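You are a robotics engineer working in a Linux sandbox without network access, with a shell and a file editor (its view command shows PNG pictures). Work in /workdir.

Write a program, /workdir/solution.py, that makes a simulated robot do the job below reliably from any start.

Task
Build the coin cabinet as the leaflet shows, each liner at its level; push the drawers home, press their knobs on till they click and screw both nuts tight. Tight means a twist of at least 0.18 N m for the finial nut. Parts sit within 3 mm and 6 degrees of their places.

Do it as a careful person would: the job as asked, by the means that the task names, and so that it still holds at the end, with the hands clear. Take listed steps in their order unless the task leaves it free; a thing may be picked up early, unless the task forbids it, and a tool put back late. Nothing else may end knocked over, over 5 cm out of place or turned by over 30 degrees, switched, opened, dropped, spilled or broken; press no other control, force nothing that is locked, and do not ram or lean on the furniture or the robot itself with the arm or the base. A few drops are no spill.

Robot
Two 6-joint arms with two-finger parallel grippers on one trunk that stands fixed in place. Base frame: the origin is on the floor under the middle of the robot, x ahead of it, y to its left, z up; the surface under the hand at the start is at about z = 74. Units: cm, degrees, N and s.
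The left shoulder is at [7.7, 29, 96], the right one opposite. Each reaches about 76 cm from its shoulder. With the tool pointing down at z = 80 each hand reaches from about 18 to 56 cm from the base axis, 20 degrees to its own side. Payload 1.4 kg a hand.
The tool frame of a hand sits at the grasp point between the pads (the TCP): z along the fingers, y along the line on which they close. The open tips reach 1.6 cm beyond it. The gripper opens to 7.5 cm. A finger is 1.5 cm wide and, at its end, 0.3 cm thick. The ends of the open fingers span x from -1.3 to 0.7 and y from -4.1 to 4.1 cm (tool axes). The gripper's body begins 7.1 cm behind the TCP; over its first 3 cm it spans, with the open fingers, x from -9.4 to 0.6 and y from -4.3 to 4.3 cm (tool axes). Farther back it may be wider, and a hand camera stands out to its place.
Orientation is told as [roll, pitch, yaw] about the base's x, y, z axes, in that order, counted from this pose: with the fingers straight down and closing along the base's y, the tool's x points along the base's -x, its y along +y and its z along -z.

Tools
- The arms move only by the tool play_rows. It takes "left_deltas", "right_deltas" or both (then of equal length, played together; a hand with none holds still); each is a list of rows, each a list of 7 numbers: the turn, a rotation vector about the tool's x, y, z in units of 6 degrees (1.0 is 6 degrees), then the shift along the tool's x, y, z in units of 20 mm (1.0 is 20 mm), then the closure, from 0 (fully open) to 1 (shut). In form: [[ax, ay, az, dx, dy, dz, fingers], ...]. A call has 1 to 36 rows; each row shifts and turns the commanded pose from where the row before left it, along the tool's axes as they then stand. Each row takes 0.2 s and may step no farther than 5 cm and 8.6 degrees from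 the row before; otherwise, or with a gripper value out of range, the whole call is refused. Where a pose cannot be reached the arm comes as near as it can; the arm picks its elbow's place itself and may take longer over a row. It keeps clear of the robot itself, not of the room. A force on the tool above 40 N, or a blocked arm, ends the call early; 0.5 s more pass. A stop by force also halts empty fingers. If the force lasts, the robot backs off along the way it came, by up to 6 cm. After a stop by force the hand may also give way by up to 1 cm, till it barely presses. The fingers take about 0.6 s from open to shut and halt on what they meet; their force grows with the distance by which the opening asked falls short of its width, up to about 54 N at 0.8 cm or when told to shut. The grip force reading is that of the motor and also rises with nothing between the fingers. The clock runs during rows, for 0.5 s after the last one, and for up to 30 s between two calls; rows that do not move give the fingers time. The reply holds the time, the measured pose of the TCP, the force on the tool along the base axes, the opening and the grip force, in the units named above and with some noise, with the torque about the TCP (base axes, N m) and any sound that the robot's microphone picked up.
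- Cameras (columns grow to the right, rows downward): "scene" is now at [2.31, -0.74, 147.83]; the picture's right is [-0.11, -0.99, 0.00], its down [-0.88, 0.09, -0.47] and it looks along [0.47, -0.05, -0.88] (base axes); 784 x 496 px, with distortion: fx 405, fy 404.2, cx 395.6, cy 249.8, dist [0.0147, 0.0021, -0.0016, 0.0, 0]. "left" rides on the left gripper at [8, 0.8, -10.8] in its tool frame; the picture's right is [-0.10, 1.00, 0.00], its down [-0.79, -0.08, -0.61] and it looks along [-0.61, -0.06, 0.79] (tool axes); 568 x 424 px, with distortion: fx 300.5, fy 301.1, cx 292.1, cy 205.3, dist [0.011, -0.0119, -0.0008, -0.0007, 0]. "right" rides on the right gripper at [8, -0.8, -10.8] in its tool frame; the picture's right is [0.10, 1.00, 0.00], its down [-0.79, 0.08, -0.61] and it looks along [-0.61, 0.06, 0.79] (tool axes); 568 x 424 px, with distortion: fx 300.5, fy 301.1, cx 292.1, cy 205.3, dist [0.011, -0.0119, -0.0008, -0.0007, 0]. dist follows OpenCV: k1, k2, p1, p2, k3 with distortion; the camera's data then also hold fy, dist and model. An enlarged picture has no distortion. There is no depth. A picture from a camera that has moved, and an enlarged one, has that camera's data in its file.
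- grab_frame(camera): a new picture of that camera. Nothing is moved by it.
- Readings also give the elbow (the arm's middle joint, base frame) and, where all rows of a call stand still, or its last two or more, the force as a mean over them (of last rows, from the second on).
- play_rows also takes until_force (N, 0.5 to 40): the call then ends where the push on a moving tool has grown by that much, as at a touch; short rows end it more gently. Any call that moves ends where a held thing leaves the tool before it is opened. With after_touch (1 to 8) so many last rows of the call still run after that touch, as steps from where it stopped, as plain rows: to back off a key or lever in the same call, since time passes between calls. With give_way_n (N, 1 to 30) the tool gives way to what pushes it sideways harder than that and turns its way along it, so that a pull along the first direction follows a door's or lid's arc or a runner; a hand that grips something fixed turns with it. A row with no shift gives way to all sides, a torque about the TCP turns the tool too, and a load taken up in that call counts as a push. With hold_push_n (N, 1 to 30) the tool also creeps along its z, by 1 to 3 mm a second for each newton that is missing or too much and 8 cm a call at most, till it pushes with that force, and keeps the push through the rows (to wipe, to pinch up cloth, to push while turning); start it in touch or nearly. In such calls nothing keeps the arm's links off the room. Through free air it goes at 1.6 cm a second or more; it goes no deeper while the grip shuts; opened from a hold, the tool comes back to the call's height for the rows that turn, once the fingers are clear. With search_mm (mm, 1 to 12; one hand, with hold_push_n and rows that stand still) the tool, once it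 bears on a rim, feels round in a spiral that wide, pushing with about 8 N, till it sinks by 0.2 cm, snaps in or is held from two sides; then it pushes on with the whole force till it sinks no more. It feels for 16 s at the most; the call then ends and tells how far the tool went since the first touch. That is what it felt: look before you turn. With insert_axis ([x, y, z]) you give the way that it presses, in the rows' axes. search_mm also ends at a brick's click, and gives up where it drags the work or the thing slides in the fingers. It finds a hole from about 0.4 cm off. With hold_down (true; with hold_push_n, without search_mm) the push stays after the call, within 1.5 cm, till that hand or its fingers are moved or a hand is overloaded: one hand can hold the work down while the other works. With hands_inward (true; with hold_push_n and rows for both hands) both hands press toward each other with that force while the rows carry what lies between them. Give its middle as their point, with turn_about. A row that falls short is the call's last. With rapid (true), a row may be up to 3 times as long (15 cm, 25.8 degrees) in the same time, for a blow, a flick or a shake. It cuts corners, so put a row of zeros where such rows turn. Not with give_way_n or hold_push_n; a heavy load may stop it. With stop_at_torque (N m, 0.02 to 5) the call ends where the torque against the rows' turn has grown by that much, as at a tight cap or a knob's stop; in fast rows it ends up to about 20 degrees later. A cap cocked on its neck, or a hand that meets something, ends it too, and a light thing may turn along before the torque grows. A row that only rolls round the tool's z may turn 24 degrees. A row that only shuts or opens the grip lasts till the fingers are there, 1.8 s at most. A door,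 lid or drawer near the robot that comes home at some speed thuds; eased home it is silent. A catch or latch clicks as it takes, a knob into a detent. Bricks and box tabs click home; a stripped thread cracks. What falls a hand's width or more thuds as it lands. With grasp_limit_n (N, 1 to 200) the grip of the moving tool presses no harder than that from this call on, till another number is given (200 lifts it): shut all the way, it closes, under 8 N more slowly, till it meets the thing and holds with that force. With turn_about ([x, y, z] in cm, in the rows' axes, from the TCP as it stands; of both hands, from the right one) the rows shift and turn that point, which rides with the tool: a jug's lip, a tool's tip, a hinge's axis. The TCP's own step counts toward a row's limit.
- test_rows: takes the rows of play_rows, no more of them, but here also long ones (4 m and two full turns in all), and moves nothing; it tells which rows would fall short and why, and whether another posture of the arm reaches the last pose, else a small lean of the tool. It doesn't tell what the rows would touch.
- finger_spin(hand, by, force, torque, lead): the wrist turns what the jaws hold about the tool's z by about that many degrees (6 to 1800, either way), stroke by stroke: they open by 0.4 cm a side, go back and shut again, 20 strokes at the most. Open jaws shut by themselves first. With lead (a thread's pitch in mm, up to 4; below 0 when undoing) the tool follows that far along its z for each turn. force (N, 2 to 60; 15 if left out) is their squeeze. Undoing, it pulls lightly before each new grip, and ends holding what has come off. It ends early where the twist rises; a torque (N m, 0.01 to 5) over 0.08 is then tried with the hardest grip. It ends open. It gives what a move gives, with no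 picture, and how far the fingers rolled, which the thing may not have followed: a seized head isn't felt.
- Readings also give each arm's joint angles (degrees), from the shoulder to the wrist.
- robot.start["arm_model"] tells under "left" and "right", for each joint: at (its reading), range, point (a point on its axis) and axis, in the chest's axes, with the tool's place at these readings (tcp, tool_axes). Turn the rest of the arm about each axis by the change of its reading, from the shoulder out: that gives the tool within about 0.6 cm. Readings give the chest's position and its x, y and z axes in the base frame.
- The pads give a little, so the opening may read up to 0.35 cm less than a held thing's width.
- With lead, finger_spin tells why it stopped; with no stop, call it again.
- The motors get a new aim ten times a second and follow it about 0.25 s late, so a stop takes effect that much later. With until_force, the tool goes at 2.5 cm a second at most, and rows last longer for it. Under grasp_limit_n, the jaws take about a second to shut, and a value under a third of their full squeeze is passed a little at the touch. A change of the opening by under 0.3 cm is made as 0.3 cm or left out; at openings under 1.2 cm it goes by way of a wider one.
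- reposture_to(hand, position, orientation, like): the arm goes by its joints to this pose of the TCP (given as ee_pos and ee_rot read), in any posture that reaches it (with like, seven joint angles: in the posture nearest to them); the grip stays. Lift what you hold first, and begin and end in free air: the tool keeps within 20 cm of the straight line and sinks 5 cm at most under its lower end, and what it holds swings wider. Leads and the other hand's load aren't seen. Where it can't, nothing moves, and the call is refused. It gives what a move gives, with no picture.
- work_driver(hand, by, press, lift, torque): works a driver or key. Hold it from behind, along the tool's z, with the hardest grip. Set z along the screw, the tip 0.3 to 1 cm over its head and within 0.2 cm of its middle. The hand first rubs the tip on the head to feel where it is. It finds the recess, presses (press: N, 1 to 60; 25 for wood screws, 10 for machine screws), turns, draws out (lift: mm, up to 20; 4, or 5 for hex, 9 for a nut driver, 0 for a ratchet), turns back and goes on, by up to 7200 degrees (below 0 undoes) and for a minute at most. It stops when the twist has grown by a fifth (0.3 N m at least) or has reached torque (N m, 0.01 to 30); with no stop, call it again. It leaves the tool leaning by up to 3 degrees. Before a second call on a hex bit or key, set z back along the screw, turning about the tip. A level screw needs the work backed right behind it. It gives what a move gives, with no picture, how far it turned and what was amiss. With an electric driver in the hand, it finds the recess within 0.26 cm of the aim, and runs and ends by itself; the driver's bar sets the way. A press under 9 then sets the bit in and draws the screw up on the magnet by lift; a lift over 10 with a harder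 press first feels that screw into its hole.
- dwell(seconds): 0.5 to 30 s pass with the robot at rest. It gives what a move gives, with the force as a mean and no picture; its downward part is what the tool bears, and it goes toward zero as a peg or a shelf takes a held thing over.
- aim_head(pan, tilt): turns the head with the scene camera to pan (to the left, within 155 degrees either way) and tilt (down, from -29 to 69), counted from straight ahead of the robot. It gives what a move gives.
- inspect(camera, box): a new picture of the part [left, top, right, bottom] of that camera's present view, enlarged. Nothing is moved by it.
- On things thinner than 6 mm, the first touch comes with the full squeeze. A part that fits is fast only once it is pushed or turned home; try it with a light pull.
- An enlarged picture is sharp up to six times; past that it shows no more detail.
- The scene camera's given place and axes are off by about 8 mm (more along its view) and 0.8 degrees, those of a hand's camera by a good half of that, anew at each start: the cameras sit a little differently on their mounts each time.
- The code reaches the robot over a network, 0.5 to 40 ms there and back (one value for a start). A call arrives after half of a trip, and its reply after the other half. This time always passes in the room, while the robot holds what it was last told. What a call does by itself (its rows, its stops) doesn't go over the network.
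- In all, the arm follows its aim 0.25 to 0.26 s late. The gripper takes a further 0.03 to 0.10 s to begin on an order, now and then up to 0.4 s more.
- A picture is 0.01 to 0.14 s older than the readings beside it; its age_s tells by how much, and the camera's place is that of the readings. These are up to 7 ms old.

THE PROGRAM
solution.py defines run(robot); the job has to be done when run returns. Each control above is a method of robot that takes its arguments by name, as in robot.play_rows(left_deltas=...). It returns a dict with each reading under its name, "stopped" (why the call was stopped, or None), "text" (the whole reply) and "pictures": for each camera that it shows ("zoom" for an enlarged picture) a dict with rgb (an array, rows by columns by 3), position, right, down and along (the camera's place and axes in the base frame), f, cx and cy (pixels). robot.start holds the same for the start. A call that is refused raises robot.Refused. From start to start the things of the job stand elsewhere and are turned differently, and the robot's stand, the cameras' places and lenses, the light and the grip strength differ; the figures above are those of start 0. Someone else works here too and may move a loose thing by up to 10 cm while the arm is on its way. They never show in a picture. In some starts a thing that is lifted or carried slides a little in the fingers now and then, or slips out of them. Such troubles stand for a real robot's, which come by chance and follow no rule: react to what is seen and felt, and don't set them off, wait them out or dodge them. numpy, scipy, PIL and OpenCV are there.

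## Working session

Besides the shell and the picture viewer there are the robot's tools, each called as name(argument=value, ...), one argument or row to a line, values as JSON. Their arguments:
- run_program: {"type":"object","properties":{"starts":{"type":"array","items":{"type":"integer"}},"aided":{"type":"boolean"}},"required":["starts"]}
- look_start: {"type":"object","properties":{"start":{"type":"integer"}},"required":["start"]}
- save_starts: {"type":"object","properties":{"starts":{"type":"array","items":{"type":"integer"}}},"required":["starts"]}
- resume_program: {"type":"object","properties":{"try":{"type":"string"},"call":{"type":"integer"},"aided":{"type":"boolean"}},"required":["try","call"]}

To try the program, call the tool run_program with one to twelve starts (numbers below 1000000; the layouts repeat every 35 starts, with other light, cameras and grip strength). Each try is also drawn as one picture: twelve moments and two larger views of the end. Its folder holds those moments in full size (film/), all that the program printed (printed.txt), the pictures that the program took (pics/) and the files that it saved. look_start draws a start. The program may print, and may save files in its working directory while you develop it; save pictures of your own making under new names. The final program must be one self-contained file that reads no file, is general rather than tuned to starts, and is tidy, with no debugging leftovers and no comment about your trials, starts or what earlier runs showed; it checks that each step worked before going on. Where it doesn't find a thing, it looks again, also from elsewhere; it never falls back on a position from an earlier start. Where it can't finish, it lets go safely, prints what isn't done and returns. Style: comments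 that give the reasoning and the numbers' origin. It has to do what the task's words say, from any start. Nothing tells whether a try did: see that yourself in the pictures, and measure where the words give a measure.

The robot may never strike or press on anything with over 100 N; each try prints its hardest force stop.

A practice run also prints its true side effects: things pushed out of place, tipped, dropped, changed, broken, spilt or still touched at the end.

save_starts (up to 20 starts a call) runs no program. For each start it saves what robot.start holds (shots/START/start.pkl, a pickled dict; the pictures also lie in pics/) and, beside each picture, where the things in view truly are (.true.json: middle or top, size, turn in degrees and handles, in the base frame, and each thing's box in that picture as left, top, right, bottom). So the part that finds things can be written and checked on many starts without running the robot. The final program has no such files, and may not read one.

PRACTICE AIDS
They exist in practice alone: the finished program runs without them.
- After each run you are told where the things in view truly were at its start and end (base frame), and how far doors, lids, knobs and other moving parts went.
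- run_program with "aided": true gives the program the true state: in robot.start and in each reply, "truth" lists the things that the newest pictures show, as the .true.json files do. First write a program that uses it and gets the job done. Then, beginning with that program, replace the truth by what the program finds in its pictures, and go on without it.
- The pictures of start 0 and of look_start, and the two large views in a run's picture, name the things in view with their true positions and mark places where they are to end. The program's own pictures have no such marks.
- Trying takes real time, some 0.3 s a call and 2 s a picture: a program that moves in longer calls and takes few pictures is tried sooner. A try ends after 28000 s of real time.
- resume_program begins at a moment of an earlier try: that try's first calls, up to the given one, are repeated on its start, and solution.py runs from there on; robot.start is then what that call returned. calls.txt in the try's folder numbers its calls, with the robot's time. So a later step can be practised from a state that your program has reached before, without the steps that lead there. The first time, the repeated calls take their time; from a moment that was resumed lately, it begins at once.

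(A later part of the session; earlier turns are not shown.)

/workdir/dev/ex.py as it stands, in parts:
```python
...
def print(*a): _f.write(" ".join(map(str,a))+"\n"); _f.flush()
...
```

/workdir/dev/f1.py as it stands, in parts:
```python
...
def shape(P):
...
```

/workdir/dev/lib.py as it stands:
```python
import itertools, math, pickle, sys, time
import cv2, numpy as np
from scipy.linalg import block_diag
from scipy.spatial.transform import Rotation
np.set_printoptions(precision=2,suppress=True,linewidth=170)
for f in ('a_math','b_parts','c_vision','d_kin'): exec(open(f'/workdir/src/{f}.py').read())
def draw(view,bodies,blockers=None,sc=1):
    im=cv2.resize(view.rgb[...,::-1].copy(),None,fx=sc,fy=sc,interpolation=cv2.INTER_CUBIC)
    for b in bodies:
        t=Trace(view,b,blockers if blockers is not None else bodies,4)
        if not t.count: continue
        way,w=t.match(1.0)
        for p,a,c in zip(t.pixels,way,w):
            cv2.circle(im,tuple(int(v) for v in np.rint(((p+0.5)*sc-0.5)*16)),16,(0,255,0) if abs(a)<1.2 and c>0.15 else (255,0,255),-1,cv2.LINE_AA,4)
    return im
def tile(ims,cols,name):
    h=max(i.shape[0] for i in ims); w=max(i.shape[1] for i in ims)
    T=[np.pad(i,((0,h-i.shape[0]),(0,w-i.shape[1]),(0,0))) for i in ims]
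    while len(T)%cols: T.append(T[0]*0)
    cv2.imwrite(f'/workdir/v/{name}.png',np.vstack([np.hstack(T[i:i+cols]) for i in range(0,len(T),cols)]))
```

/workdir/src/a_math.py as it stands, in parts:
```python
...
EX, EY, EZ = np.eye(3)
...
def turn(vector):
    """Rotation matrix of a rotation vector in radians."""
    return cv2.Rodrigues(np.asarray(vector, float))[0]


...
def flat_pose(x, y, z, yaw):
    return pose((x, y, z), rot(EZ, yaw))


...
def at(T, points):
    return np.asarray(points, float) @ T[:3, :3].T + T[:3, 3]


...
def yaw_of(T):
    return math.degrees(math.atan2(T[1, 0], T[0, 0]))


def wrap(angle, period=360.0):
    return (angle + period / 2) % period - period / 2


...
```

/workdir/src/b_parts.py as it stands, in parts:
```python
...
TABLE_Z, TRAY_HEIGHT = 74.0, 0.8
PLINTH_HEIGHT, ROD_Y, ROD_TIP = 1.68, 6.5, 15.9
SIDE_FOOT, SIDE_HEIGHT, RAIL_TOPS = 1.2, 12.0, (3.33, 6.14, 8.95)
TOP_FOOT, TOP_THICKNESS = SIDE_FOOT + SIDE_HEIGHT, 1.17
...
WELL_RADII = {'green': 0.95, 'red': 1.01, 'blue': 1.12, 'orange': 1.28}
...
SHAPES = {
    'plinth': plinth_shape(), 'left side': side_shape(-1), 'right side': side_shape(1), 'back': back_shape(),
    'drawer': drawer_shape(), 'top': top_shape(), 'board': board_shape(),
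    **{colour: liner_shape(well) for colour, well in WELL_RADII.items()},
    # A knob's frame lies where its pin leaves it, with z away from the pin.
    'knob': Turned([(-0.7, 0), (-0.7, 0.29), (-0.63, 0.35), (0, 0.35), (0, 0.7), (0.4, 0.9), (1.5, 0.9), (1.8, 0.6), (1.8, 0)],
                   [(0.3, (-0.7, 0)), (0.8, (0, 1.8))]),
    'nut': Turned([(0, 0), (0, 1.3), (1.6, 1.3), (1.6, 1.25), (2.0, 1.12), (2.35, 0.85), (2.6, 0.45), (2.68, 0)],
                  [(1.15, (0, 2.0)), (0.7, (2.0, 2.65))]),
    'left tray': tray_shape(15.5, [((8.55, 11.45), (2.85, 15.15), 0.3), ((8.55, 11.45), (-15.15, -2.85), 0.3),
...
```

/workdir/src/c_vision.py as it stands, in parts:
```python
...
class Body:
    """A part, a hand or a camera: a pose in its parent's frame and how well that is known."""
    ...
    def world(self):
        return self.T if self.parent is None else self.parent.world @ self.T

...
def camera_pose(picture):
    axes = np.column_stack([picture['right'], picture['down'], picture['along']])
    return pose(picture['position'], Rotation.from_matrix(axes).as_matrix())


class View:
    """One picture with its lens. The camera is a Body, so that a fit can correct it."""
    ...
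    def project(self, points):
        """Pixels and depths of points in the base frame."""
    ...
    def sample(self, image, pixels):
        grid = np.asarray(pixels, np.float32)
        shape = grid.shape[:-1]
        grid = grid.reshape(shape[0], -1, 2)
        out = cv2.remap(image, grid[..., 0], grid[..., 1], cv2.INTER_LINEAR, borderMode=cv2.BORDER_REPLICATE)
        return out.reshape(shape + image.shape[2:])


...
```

View /workdir/v/a.png

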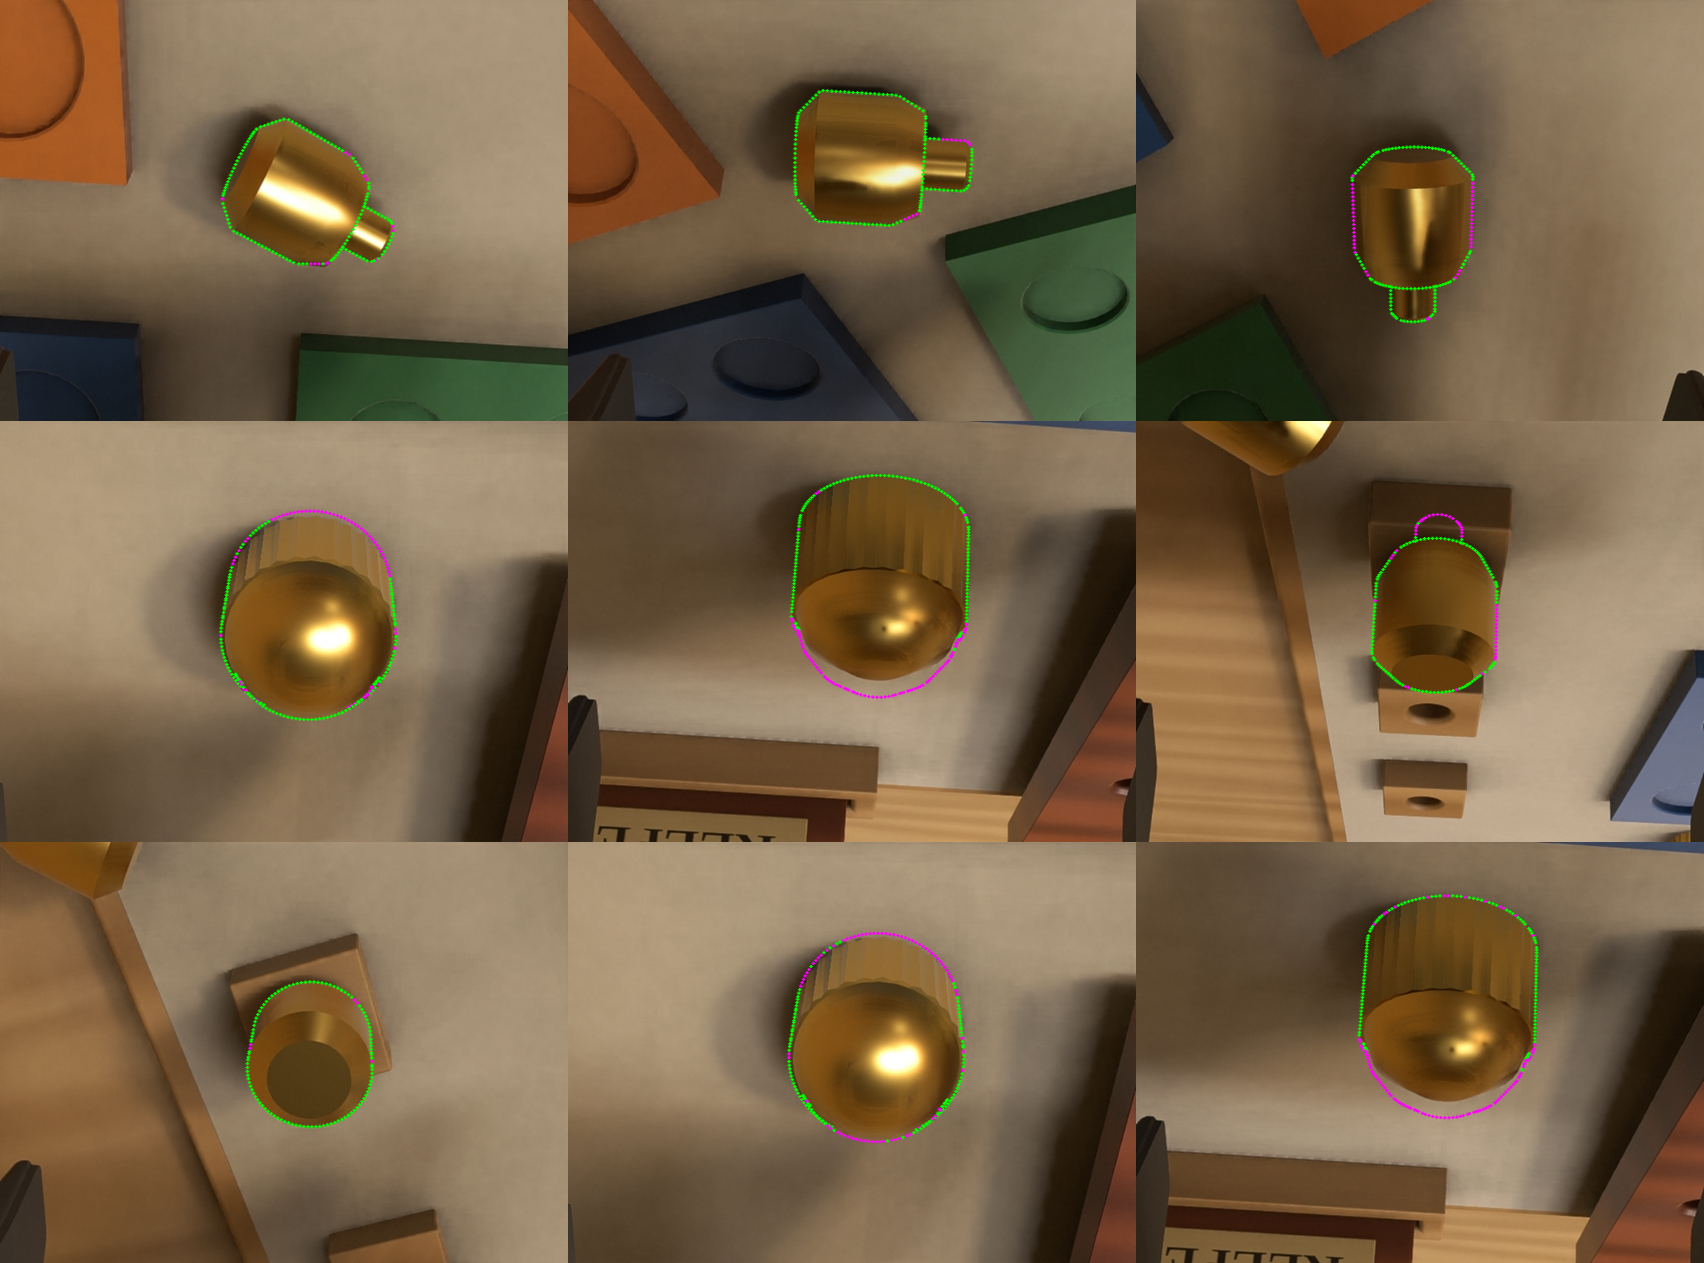

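```bash
cd /workdir && python - <<'E'
s=open('src/b_parts.py').read()
s=s.replace("(1.6, 1.25), (2.0, 1.12), (2.35, 0.85), (2.6, 0.45), (2.68, 0)]","(1.6, 1.24), (1.95, 1.02), (2.25, 0.58), (2.42, 0)]").replace("[(1.15, (0, 2.0)), (0.7, (2.0, 2.65))]","[(1.15, (0, 1.8)), (0.7, (1.8, 2.4))]")
open('src/b_parts.py','w').write(s)
E
cat > src/e_find.py <<'E'
# ---------------------------------------------------------------------------
# Finding things with no idea where they are: the head's pictures are redrawn as seen from
# straight above, and each part's upper face is tried at every place and turn.
# ---------------------------------------------------------------------------
MAP_CORNER, MAP_SIZE, MAP_STEP, POOL = np.array([12.0, -64.0]), (720, 1280), 0.1, 4
# Colours as log(red / green), log(blue / green) and log(green), less those of the table top,
# which takes out the light's and the camera's cast.
COLOURS = {'mahogany': (0.37, 0.0, -0.72), 'tray': (-0.13, 0.2, 0.0), 'green': (-0.76, -0.05, -0.27),
           'red': (0.73, 0.19, -0.9), 'blue': (-0.53, 0.75, -0.57), 'orange': (0.34, -0.47, -0.38)}
# For each kind: the height of the face that is searched for, and its colour.
FACES = {'left tray': (TRAY_HEIGHT, 'tray'), 'right tray': (TRAY_HEIGHT, 'tray'), 'plinth': (PLINTH_HEIGHT, 'mahogany'),
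         'top': (TOP_THICKNESS, 'mahogany'), 'left side': (SIDE_HEIGHT, 'mahogany'), 'right side': (SIDE_HEIGHT, 'mahogany'),
         'back': (11.5, None), 'drawer': (1.2, None), 'board': (4.0, 'mahogany'),
         **{colour: (0.55, colour) for colour in WELL_RADII}}


def log_colour(rgb):
    red, green, blue = np.moveaxis(np.log(np.asarray(rgb, np.float32) + 4), -1, 0)
    return np.stack([red - green, blue - green, green], -1)


def likeness(colour, name):
    return np.exp(-0.5 * (((colour - np.float32(COLOURS[name])) / np.float32((0.1, 0.1, 0.5))) ** 2).sum(-1))


def cell_of(xy):
    return (np.asarray(xy)[..., :2] - MAP_CORNER) / MAP_STEP


def fill_hull(image, pixels, value=1):
    """Paint the convex hull of (column, row) points."""
    hull = cv2.convexHull(np.rint(np.clip(pixels, -5000, 5000) * 8).astype(np.int32))
    cv2.fillConvexPoly(image, hull, value, cv2.LINE_8, 3)


def corners(lo, hi):
    return np.array(list(itertools.product(*zip(lo, hi))))


class Overview:
    """The head camera's pictures of the whole table, coarsest first."""

    def __init__(self, views):
        self.views, self.eye = views, views[0].camera.world[:3, 3]
        self.maps, self.table = {}, 0
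        colour = self.from_above(TABLE_Z)[::5, ::5].reshape(-1, 3)
        wood = (colour[:, 0] > 0.15) & (colour[:, 0] < 0.55) & (colour[:, 1] < -0.25) & (colour[:, 2] > 4.2)
        self.maps, self.table = {}, np.median(colour[wood], 0)

    def from_above(self, level):
        level = round(level, 1)
        if level not in self.maps:
            # The way from the table into a picture is smooth: it is worked out at every 8th cell.
            cells = np.moveaxis(np.mgrid[3.5:MAP_SIZE[0]:8, 3.5:MAP_SIZE[1]:8], 0, -1)
            points = np.dstack([cells * MAP_STEP + MAP_CORNER, np.full(cells.shape[:2], level)])
            rgb = np.zeros(MAP_SIZE + (3,), np.uint8)
            for view in self.views:
                pixels = cv2.resize(view.project(points)[0].astype(np.float32), MAP_SIZE[::-1])
                shown = cv2.remap(view.usable, pixels, None, cv2.INTER_NEAREST) > 0
                np.copyto(rgb, view.sample(view.rgb, pixels), where=shown[..., None])
            self.maps[level] = log_colour(rgb) - self.table
        return self.maps[level]

    def flattened(self, points, level):
        """The cells, as (column, row), on which points fall in the view from above."""
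        return cell_of(self.eye + (points - self.eye) * ((level - self.eye[2]) / (points[:, 2:] - self.eye[2])))[:, ::-1]

    def layers(self, level, material):
        """Pooled maps of edges in 8 directions, then of the material, then of its absence."""
        colour = self.from_above(level)
        smooth = cv2.GaussianBlur(colour * np.float32((1.5, 1.5, 1)), (0, 0), 1.0)
        dx, dy = (cv2.Sobel(smooth, -1, *order, scale=1 / 8) for order in ((0, 1), (1, 0)))
        xx, yy, xy = ((a * b) @ np.ones(3, np.float32) for a, b in ((dx, dx), (dy, dy), (dx, dy)))
        layers = []
        for k in range(8):
            c, s = math.cos(k * np.pi / 8), math.sin(k * np.pi / 8)
            across, along = s * s * xx - 2 * s * c * xy + c * c * yy, c * c * xx + 2 * s * c * xy + s * s * yy
            edge = np.clip((np.sqrt(np.abs(across)) - np.sqrt(np.abs(along)) - 0.015) / 0.04, 0, 1)
            layers.append(cv2.dilate(edge, np.ones((7, 7))))
        like = cv2.blur(likeness(colour, material), (5, 5)) if material else 0 * xx
        return np.rint(100 * np.array(layers + [like, 1 - like])[:, ::POOL, ::POOL]).astype(np.int16)

    def guesses(self, kind, foot, yaws, count, near=None):
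        """The poses at which the kind's upper face matches best, within near = (point, radius)."""
        shape, (height, material) = SHAPES[kind], FACES[kind]
        on_face = np.flatnonzero(np.abs(shape.points[:, 2] - height) < 1e-6)
        on_face = on_face[np.linspace(0, len(on_face) - 1, 90).astype(int)]
        lo, hi = shape.points[on_face, :2].min(0), shape.points[on_face, :2].max(0)
        inset = np.minimum(0.8, (hi - lo) / 2)
        rim = np.array([(a, b) for a in np.linspace(0, 1, 9) for b in np.linspace(0, 1, 9) if {a, b} & {0, 1}])
        spots = np.vstack([shape.points[on_face, :2], lo + inset + rim * (hi - lo - 2 * inset), lo - 0.8 + rim * (hi - lo + 1.6)])
        headings = np.arctan2(shape.along[on_face, 1], shape.along[on_face, 0])
        pad = 66
        layers = np.pad(self.layers(foot + height, material), ((0, 0), (pad, pad), (pad, pad)))
        rows, columns = np.array(MAP_SIZE) // POOL
        scores = np.zeros((len(yaws), rows, columns), np.int16)
        for score, yaw in zip(scores, np.radians(yaws)):
            cells = np.rint(spots @ turn(yaw * EZ)[:2, :2].T / (MAP_STEP * POOL)).astype(int) + pad
            which = np.r_[np.rint((headings + yaw) * 8 / np.pi).astype(int) % 8, [8] * len(rim), [9] * len(rim)]
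            for k, (i, j) in zip(which, cells):
                score += layers[k, i:i + rows, j:j + columns]
        places = np.moveaxis(np.mgrid[:rows, :columns], 0, -1) * MAP_STEP * POOL + MAP_CORNER
        if near is not None:
            scores[:, np.linalg.norm(places - near[0][:2], axis=-1) > near[1]] = 0
        found = []
        for _ in range(count):
            k, i, j = np.unravel_index(scores.argmax(), scores.shape)
            found.append(flat_pose(*places[i, j], foot, yaws[k]))
            scores[np.abs(wrap(yaws - yaws[k])) < 15, max(i - 4, 0):i + 5, max(j - 4, 0):j + 5] = 0
        return found

    def brass(self, level, known):
        """How much each cell looks like brass: as red as the table, but far less blue."""
        colour = cv2.GaussianBlur(self.from_above(level), (0, 0), 0.8)
        mask = np.clip((-colour[..., 1] - 0.15) / 0.2, 0, 1) * np.clip((0.3 - colour[..., 0]) / 0.08, 0, 1)
        # The glints are white; they lie inside the patches.
        mask = cv2.morphologyEx(mask, cv2.MORPH_CLOSE, cv2.getStructuringElement(cv2.MORPH_ELLIPSE, (7, 7)))
        for body in known:
            for lo, hi in zip(body.shape.lo, body.shape.hi):
                fill_hull(mask, self.flattened(at(body.world, corners(lo - 0.1, hi + 0.1)), level), 0)
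        return mask

    def silhouette(self, body, level, corner, size):
        patch = np.zeros(size, np.float32)
        ring = np.array([(math.cos(a), math.sin(a), 0) for a in np.linspace(0, 2 * np.pi, 16, endpoint=False)])
        rings = [self.flattened(at(body.world, r * ring + z * EZ), level) - corner[::-1] for z, r in body.shape.profile]
        for a, b in zip(rings, rings[1:]):
            fill_hull(patch, np.vstack([a, b]))
        return patch
E
sed -i "s/'c_vision','d_kin')/'c_vision','d_kin','e_find')/" dev/lib.py
cat > dev/t1.py <<'E'
exec(open('/workdir/dev/lib.py').read())
import json,glob
ims=[]
for i in (0,2,3,5,7,10):
    st,L=pickle.load(open(f'runs/007_start{i}/log.pkl','rb'))
    for e in L: e['pic']['rgb']=cv2.imdecode(e['pic']['rgb'],1)
    cam=Body('c',T=camera_pose(L[0]['pic'])); V=[View(e['pic'],cam) for e in L]
    t=time.time(); O=Overview(V); print('start',i,O.table,time.time()-t)
    th=json.load(open(glob.glob(f'shots/{i}/pics/*scene.true.json')[0]))['things']
    if i in (0,10): print([(t['name'][-8:],t['centre'][:2],t['yaw']+90) for t in th])
    for kind,foot,n in (('left tray',74,2),('right tray',74,2),('plinth',74,3),('top',75.6,3),('green',74.8,1),('red',74.8,1),('drawer',74.8,9),('left side',74.8,5),('back',74.8,3),('board',74.8,3)):
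        if i not in (0,10): break
        t=time.time(); g=O.guesses(kind,foot,np.arange(-20,21,2.) if 'tray' in kind else np.arange(-180,180,4.),n); print(kind,[(round(float(T[0,3]),1),round(float(T[1,3]),1),round(yaw_of(T))) for T in g],round(time.time()-t,2))
    m=O.brass(75.5,[]); ims.append(cv2.cvtColor((m[::-1,:720][:,::-1][:620]*255).astype(np.uint8),cv2.COLOR_GRAY2BGR)[:,200:])
tile(ims,3,'a')
E
python dev/t1.py
```

```text
start 0 [ 0.25 -0.42  4.96] 0.3241403102874756
[('t plinth', [51.1, -2.7], -2.0), ('net side', [52.9, 35.8], 269.0), ('net side', [52.6, 17.8], 269.0), ('net back', [58.2, 26.8], -1.0), ('n drawer', [31.9, 34.6], -1.0), ('me liner', [42.1, -19.7], 0.0), ('n drawer', [31.7, 19.6], -1.0), ('nt liner', [28.6, -13.6], -26.0), ('n drawer', [44.3, 34.5], -1.0), ('el liner', [42.1, -32.7], 0.0), ('n drawer', [44.1, 19.5], -1.0), ('er liner', [31.3, -32.7], 0.0), ('inet top', [54.3, -22.3], 0.0), ('me board', [58.7, -39.0], 0.0), ('wer knob', [30.6, -45.1], -44.0), ('wer knob', [34.7, -42.7], 0.0)]
left tray [(42.8, -29.6, 0), (38.4, 26.0, 0)] 0.57
right tray [(42.8, -29.6, 0), (38.4, 25.6, 2)] 0.17
plinth [(49.6, -3.2, -180), (49.6, -3.2, 0), (53.6, -22.4, 0)] 0.6
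top [(53.2, -22.8, 0), (52.8, -22.8, -180), (48.8, -3.6, -4)] 0.65
green [(41.2, -20.0, -180)] 0.64
red [(27.6, -14.0, 156)] 0.38
drawer [(35.6, 18.8, -180), (36.0, 33.2, -180), (48.0, 33.2, -180), (25.6, 18.8, -4), (26.0, 33.2, 0), (48.0, 18.4, -180), (38.0, 33.6, 0), (37.6, 18.4, 0), (25.2, -32.8, 0)] 0.64
left side [(51.2, 16.8, -88), (51.2, 16.8, 92), (51.2, 34.4, -88), (51.2, 34.4, 92), (42.4, -9.2, 176)] 0.6
back [(39.6, 55.6, -180), (48.4, -3.2, -180), (52.4, 17.2, -180)] 0.64
board [(57.6, 37.2, -180), (57.6, 37.2, 0), (57.6, 20.8, -180)] 0.69
start 2 [ 0.29 -0.44  4.83] 0.3459653854370117
start 3 [ 0.27 -0.42  4.92] 0.3673851490020752
start 5 [ 0.26 -0.4   5.06] 0.35497069358825684
start 7 [ 0.27 -0.42  4.74] 0.2858569622039795
start 10 [ 0.29 -0.43  4.8 ] 0.3295271396636963
[('t plinth', [49.1, 7.7], 259.0), ('net side', [53.2, 46.0], -90.0), ('net side', [53.2, 28.0], -90.0), ('net back', [58.7, 37.0], 0.0), ('n drawer', [32.3, 44.5], 0.0), ('me liner', [42.1, -9.7], 0.0), ('n drawer', [32.3, 29.5], 0.0), ('nt liner', [31.0, -3.6], 163.0), ('n drawer', [44.7, 44.5], 0.0), ('el liner', [42.1, -22.7], 0.0), ('n drawer', [44.7, 29.5], 0.0), ('er liner', [31.3, -22.7], 0.0), ('inet top', [54.3, -12.3], 0.0), ('me board', [58.7, -29.0], 0.0), ('wer knob', [29.5, -32.7], 0.0), ('wer knob', [36.2, -30.4], 135.0)]
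left tray [(45.2, 38.0, 0), (44.8, -18.8, 0)] 0.55
right tray [(44.4, -18.8, 0), (45.2, 38.4, 0)] 0.19
plinth [(50.8, 8.8, -100), (50.8, 8.8, 80), (56.4, -11.2, 0)] 0.55
top [(55.6, -11.6, 0), (55.2, -11.6, -180), (53.2, -11.6, 176)] 0.48
green [(43.6, -8.8, 0)] 0.64
red [(32.4, -2.8, 164)] 0.41
drawer [(39.2, 30.4, -180), (39.2, 45.2, -180), (52.0, 45.6, -180), (29.2, 45.2, -4), (29.2, 30.4, 0), (42.0, 30.4, 0), (52.0, 30.4, -180), (48.0, -8.4, -180), (41.6, 45.2, 0)] 0.65
left side [(55.2, 28.8, -92), (55.2, 28.8, 88), (55.6, 47.2, 92), (55.6, 47.2, -92), (50.0, 6.0, -100)] 0.7
back [(24.8, 39.2, -180), (56.0, 48.0, -180), (56.8, -7.6, -180)] 0.62
board [(41.2, 43.2, -180), (41.2, 43.2, 0), (62.4, 51.6, -180)] 0.73
```

View /workdir/v/a.png

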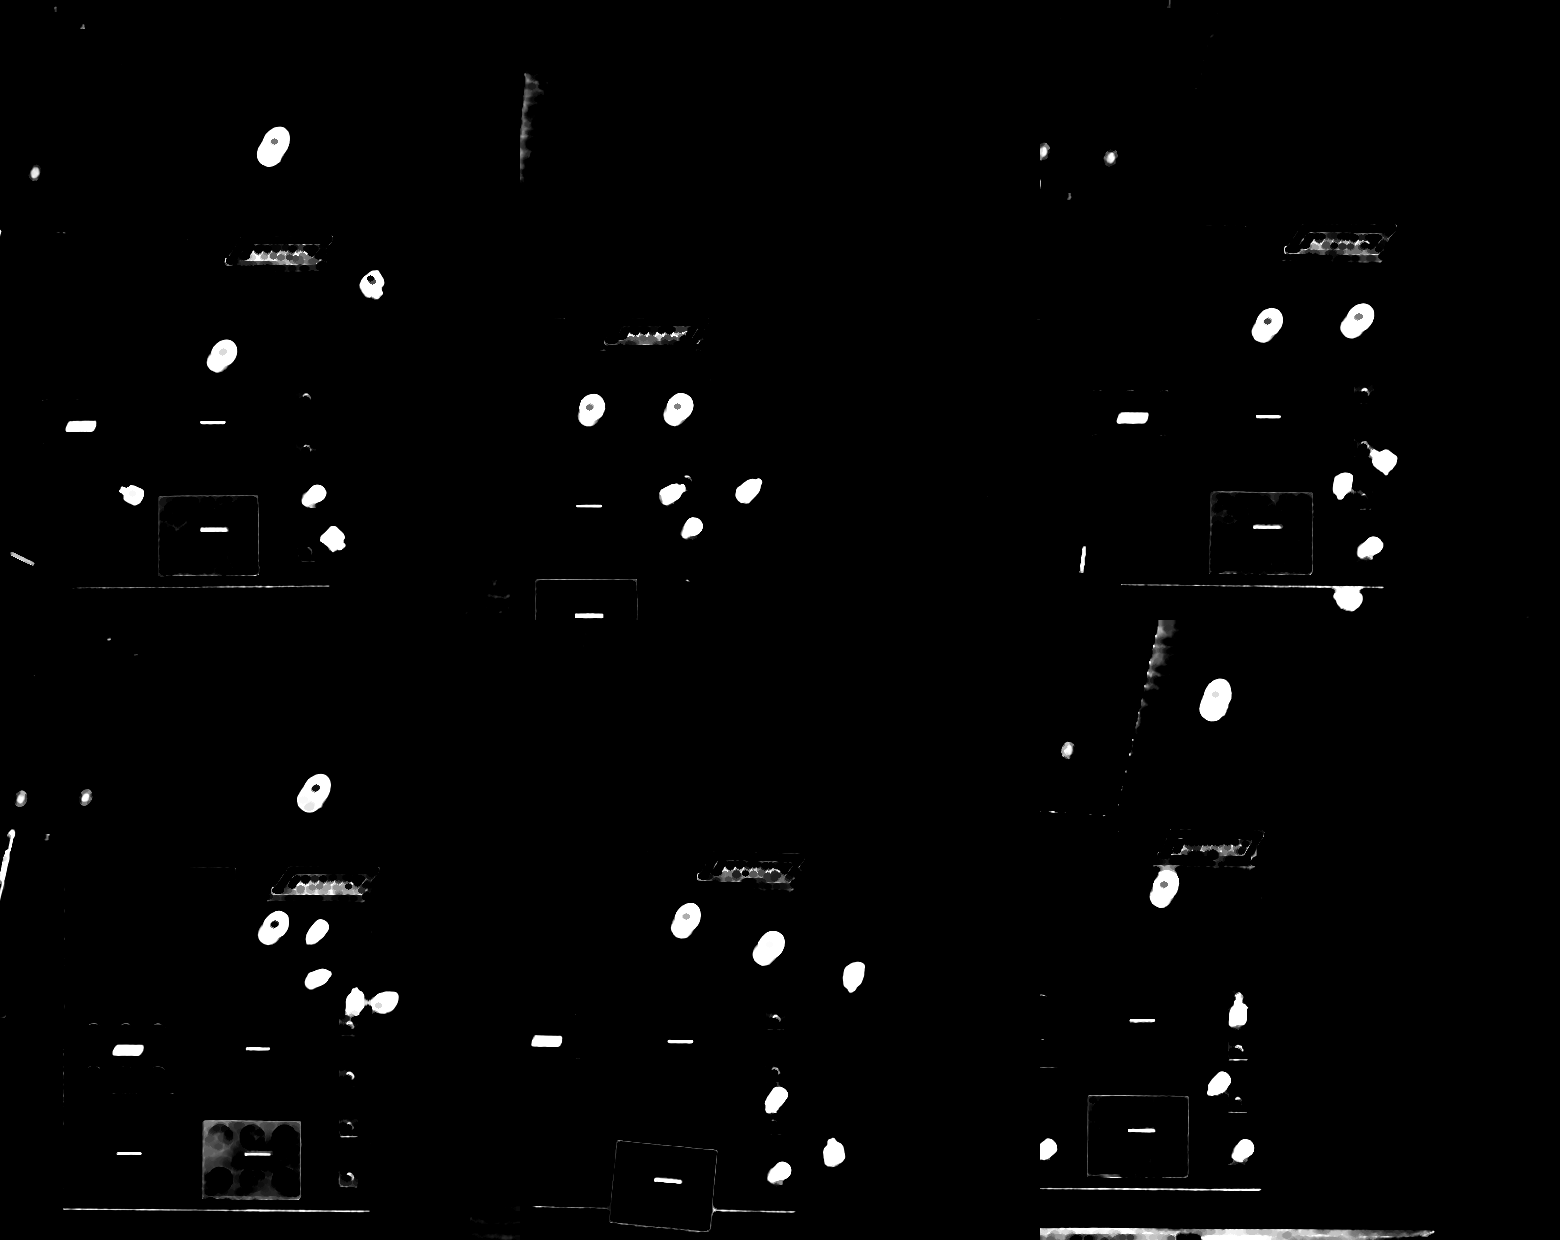

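```bash
cd /workdir; ls; wc -l src/* dev/*.py | tail -60; cat src/a_math.py src/b_parts.py
```

```text
dev
mm.py
mont.py
pics
runs
shots
solution.py
src
start0
v
   81 src/a_math.py
  214 src/b_parts.py
  258 src/c_vision.py
   65 src/d_kin.py
  129 src/e_find.py
   13 dev/e0.py
   26 dev/e1.py
   34 dev/e2.py
   24 dev/e3.py
   42 dev/ex.py
   46 dev/f1.py
    6 dev/g1.py
   31 dev/g2.py
   53 dev/g3.py
   40 dev/geo.py
   36 dev/k1.py
   20 dev/k2.py
   20 dev/lib.py
   15 dev/t1.py
   39 dev/t2.py
 1192 total
# ---------------------------------------------------------------------------
# Poses are 4 x 4 matrices in cm; angles that people read are in degrees.
# ---------------------------------------------------------------------------
EX, EY, EZ = np.eye(3)


def unit(v):
    v = np.asarray(v, float)
    return v / np.linalg.norm(v, axis=-1, keepdims=True)


def turn(vector):
    """Rotation matrix of a rotation vector in radians."""
    return cv2.Rodrigues(np.asarray(vector, float))[0]


def rot(axis, degrees):
    return turn(np.asarray(axis, float) * math.radians(degrees))


def rotvec(R):
    return Rotation.from_matrix(R[:3, :3]).as_rotvec()


def pose(p=(0, 0, 0), R=None):
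    T = np.eye(4)
    T[:3, 3] = p
    if R is not None:
        T[:3, :3] = R
    return T


def flat_pose(x, y, z, yaw):
    return pose((x, y, z), rot(EZ, yaw))


def inv(T):
    return pose(-T[:3, :3].T @ T[:3, 3], T[:3, :3].T)


def at(T, points):
    return np.asarray(points, float) @ T[:3, :3].T + T[:3, 3]


def shifted(T, v):
    return pose(T[:3, 3] + v, T[:3, :3])


def nudged(T, twist):
    """T shifted by twist[:3] and turned about its own origin by twist[3:], in its parent's axes."""
    return pose(T[:3, 3] + twist[:3], turn(twist[3:]) @ T[:3, :3])


def gap(A, B):
    """The twist for which nudged(B, twist) is A."""
    return np.r_[A[:3, 3] - B[:3, 3], rotvec(A[:3, :3] @ B[:3, :3].T)]


def apart(A, B):
    """Distance (cm) and angle (degrees) between two poses."""
    d = gap(A, B)
    return np.linalg.norm(d[:3]), math.degrees(np.linalg.norm(d[3:]))


def yaw_of(T):
    return math.degrees(math.atan2(T[1, 0], T[0, 0]))


def wrap(angle, period=360.0):
    return (angle + period / 2) % period - period / 2


def spread(shift, angle):
    """Covariance of a twist from its standard deviations in cm and degrees."""
    return np.diag(np.r_[np.broadcast_to(shift, 3), np.radians(np.broadcast_to(angle, 3))] ** 2)


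def box_distance(points, lo, hi):
    """Signed distance of points (n, 3) from boxes (m, 3), as (n, m)."""
    d = np.maximum(lo - points[:, None], points[:, None] - hi)
    return np.linalg.norm(np.maximum(d, 0), axis=2) + np.minimum(d.max(2), 0)
# ---------------------------------------------------------------------------
# Shapes
# ---------------------------------------------------------------------------
EDGE_NOISE = 0.4    # pixels
PIXEL_CENTRE = -0.5


class Shape:
    """Boxes that hide and collide, and edges that a camera can see."""
    step = 0.2   # cm between the samples along an edge

    def __init__(self):
        self.lo, self.hi = np.zeros((0, 3)), np.zeros((0, 3))
        self.points, self.along = np.zeros((0, 3)), np.zeros((0, 3))
        self.rods = []

    def solid(self, xs, ys, zs):
        span = np.sort([xs, ys, zs], axis=1)
        self.lo, self.hi = np.vstack([self.lo, span[:, 0]]), np.vstack([self.hi, span[:, 1]])
        self.bounds = self.lo.min(0), self.hi.max(0)

    def edge(self, a, b):
        a, b = np.array(a, float), np.array(b, float)
        length = np.linalg.norm(b - a)
        n = int(round(length, 1) / self.step + 0.5) - 1
        if n > 0:
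            self.points = np.vstack([self.points, np.linspace(a, b, n + 2)[1:-1]])
            self.along = np.vstack([self.along, np.tile((b - a) / length, (n, 1))])

    def frame(self, xs, ys, zs):
        """The edges of a box or, where one span is a single number, of a rectangle."""
        spans = [np.atleast_1d(s) for s in (xs, ys, zs)]
        for k in range(3):
            if len(spans[k]) == 2:
                for corner in itertools.product(*[s[:1] if i == k else s for i, s in enumerate(spans)]):
                    self.edge(corner, [spans[k][1] if i == k else c for i, c in enumerate(corner)])

    def block(self, xs, ys, zs):
        self.solid(xs, ys, zs)
        self.frame(xs, ys, zs)

    def ring(self, centre, radius, axis=2):
        u, v = np.eye(3)[(axis + 1) % 3], np.eye(3)[(axis + 2) % 3]
        a = np.linspace(0, 2 * np.pi, max(16, int(2 * np.pi * radius / self.step)), endpoint=False)[:, None]
        self.points = np.vstack([self.points, centre + radius * (np.cos(a) * u + np.sin(a) * v)])
        self.along = np.vstack([self.along, np.cos(a) * v - np.sin(a) * u])

    def rod(self, a, b, radius):
        """A round bar; its two contours depend on where it is seen from."""
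        a, b = np.array(a, float), np.array(b, float)
        n = max(3, int(round(np.linalg.norm(b - a), 1) / self.step))
        self.rods.append((np.linspace(a, b, n), unit(b - a), radius))

    def outline(self, eye):
        points, along = [self.points], [self.along]
        for line, axis, radius in self.rods:
            side = unit(np.cross(axis, eye - line[0]))
            points += [line + radius * side, line - radius * side]
            along += [np.tile(axis, (2 * len(line), 1))]
        return np.vstack(points), np.vstack(along)


class Turned(Shape):
    """A round part, from its profile of (z, radius) points; only its contour is trusted, as brass glints."""
    step = 0.06

    def __init__(self, profile, boxes):
        super().__init__()
        self.profile = np.array(profile, float)
        for radius, zs in boxes:
            self.solid(both(radius), both(radius), zs)

    def outline(self, eye):
        z, r = self.profile.T
        dz, dr = np.diff(z), np.diff(r)
        # A band of the profile faces the eye within this angle of the eye's bearing.
        limit = (r[:-1] * dz + dr * (eye[2] - z[:-1])) / np.maximum(math.hypot(*eye[:2]) * dz, 1e-9)
        half = np.arccos(np.clip(limit, -1, 1))
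        corners = np.array([(k, half[i]) for i in range(len(dz)) for k in (i, i + 1)])
        path = np.c_[z[corners[:, 0].astype(int)], r[corners[:, 0].astype(int)], corners[:, 1]]
        samples = []
        for a, b in zip(path, path[1:]):
            if a[2] == b[2] and a[2] in (0, np.pi):
                continue
            n = max(1, round(math.hypot(*(b - a)[:2], a[1] * (b[2] - a[2])) / self.step))
            samples += [(a + (b - a) * (i + 0.5) / n, b - a) for i in range(n) if np.abs(b - a).max() > 1e-6]
        (height, radius, angle), (up, out, around) = np.array(samples).transpose(1, 2, 0)
        points, along = [], []
        for hand in (-1, 1):
            bearing = math.atan2(eye[1], eye[0]) + hand * angle
            radial = np.c_[np.cos(bearing), np.sin(bearing), 0 * bearing]
            points.append(radius[:, None] * radial + height[:, None] * EZ)
            along.append(out[:, None] * radial + (hand * around * radius)[:, None] * np.cross(EZ, radial) + up[:, None] * EZ)
        points, along = np.vstack(points), unit(np.vstack(along) + 1e-9)
        ray = points[:, None] + np.linspace(0.1, 3, 20)[:, None] * unit(eye - points)[:, None]
        inside = np.hypot(ray[..., 0], ray[..., 1]) < np.interp(ray[..., 2], z, r, 0, 0) - 0.02
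        shown = ~inside.any(1)
        return points[shown], along[shown]


def both(x):
    return -x, x


# The kit, measured in the cameras' pictures. Each part's frame lies under its middle, with x
# toward the cabinet's back and y to the left as it is built in; the plinth's frame is the cabinet's.
TABLE_Z, TRAY_HEIGHT = 74.0, 0.8
PLINTH_HEIGHT, ROD_Y, ROD_TIP = 1.68, 6.5, 15.9
SIDE_FOOT, SIDE_HEIGHT, RAIL_TOPS = 1.2, 12.0, (3.33, 6.14, 8.95)
TOP_FOOT, TOP_THICKNESS = SIDE_FOOT + SIDE_HEIGHT, 1.17
DRAWER_FRONT, DRAWER_LEVELS = -5.46, (PLINTH_HEIGHT,) + tuple(SIDE_FOOT + z for z in RAIL_TOPS)
KNOB_HOLE, PIN_LENGTH = 1.32, 0.7
WELL_RADII = {'green': 0.95, 'red': 1.01, 'blue': 1.12, 'orange': 1.28}


def plinth_shape():
    s = Shape()
    s.block(both(6.6), both(8.5), (0, PLINTH_HEIGHT))
    s.frame(-6.68, both(2.22), (0.27, 1.45))
    for k in both(1):
        s.frame(both(5.59), (k * 5.76, k * 7.3), PLINTH_HEIGHT)
        s.rod((0, k * ROD_Y, PLINTH_HEIGHT + 0.3), (0, k * ROD_Y, ROD_TIP - 0.4), 0.24)
        s.solid(both(0.25), (k * ROD_Y - 0.25, k * ROD_Y + 0.25), (PLINTH_HEIGHT, ROD_TIP))
    return s


def side_shape(inward):
    s = Shape()
    s.block(both(5.5), both(0.66), (0, SIDE_HEIGHT))
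    s.ring((0, 0, SIDE_HEIGHT), 0.35)
    proud = (inward * 0.66, inward * 1.22)
    for z in RAIL_TOPS:
        s.block((-5.42, 4.12), proud, (z - 0.3, z))
    for strip in ((4.12, 4.5), (5.12, 5.49)):
        s.block(strip, proud, (0.53, SIDE_HEIGHT - 0.53))
    return s


def back_shape():
    s = Shape()
    s.block(both(0.25), both(5.75), (0, 11.5))
    return s


def drawer_shape():
    """Its frame lies under the middle of the front face."""
    s = Shape()
    s.block((0, 0.79), both(5.74), (0, 2.3))
    s.ring((0, 0, KNOB_HOLE), 0.34, 0)
    s.frame((0.79, 9.57), both(5.73), (0, 1.2))
    s.frame((0.79, 9.09), both(5.22), (0.36, 1.2))
    s.solid((0.79, 9.57), both(5.73), (0, 0.36))
    s.solid((9.09, 9.57), both(5.73), (0, 1.2))
    for k in both(1):
        s.solid((0.79, 9.57), (k * 5.22, k * 5.73), (0, 1.2))
    return s


def liner_shape(well):
    s = Shape()
    s.block(both(4.05), both(5.1), (0, 0.55))
    s.block(both(0.21), both(1.35), (0.55, 1.8))
    for x, y in itertools.product(both(2.2), (-3.3, 0, 3.3)):
        s.ring((x, y, 0.55), well)
    return s


def top_shape():
    s = Shape()
    s.block(both(6.1), both(8.0), (0, TOP_THICKNESS))
    s.block((-2.76, 1.1), both(2.96), (TOP_THICKNESS, 2.4))
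    s.frame((4.48, 5.08), both(4.54), TOP_THICKNESS)
    for y in both(ROD_Y):
        s.ring((0, y, TOP_THICKNESS), 0.35)
    return s


def board_shape():
    s = Shape()
    s.block(both(0.3), both(4.5), (0, 4.0))
    s.frame(-0.31, both(3.65), (1.69, 3.6))
    return s


def tray_shape(half_width, holders):
    s = Shape()
    s.block(both(17.24), both(half_width), (0, TRAY_HEIGHT))
    s.frame(both(16.77), both(half_width - 0.47), TRAY_HEIGHT)
    for xs, ys, height in holders:
        s.block(xs, ys, (TRAY_HEIGHT, TRAY_HEIGHT + height))
    return s


def slab(xs, ys, zs):
    s = Shape()
    s.solid(xs, ys, zs)
    return s


KNOB_HOLDERS = [(-14.0 + 5.2 * i, -13.22) for i in range(4)]
SHAPES = {
    'plinth': plinth_shape(), 'left side': side_shape(-1), 'right side': side_shape(1), 'back': back_shape(),
    'drawer': drawer_shape(), 'top': top_shape(), 'board': board_shape(),
    **{colour: liner_shape(well) for colour, well in WELL_RADII.items()},
    # A knob's frame lies where its pin leaves it, with z away from the pin.
    'knob': Turned([(-0.7, 0), (-0.7, 0.29), (-0.63, 0.35), (0, 0.35), (0, 0.7), (0.4, 0.9), (1.5, 0.9), (1.8, 0.6), (1.8, 0)],
                   [(0.3, (-0.7, 0)), (0.8, (0, 1.8))]),
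    'nut': Turned([(0, 0), (0, 1.3), (1.6, 1.3), (1.6, 1.24), (1.95, 1.02), (2.25, 0.58), (2.42, 0)],
                  [(1.15, (0, 1.8)), (0.7, (1.8, 2.4))]),
    'left tray': tray_shape(15.5, [((8.55, 11.45), (2.85, 15.15), 0.3), ((8.55, 11.45), (-15.15, -2.85), 0.3),
                                   ((14.38, 16.02), both(6.49), 2.3)]),
    'right tray': tray_shape(15.97, [((14.3, 16.2), (-14.73, -4.35), 1.1)]
                             + [((x - 1.02, x + 1.02), (y - 1.02, y + 1.02), 0.68) for x, y in KNOB_HOLDERS]),
}
```

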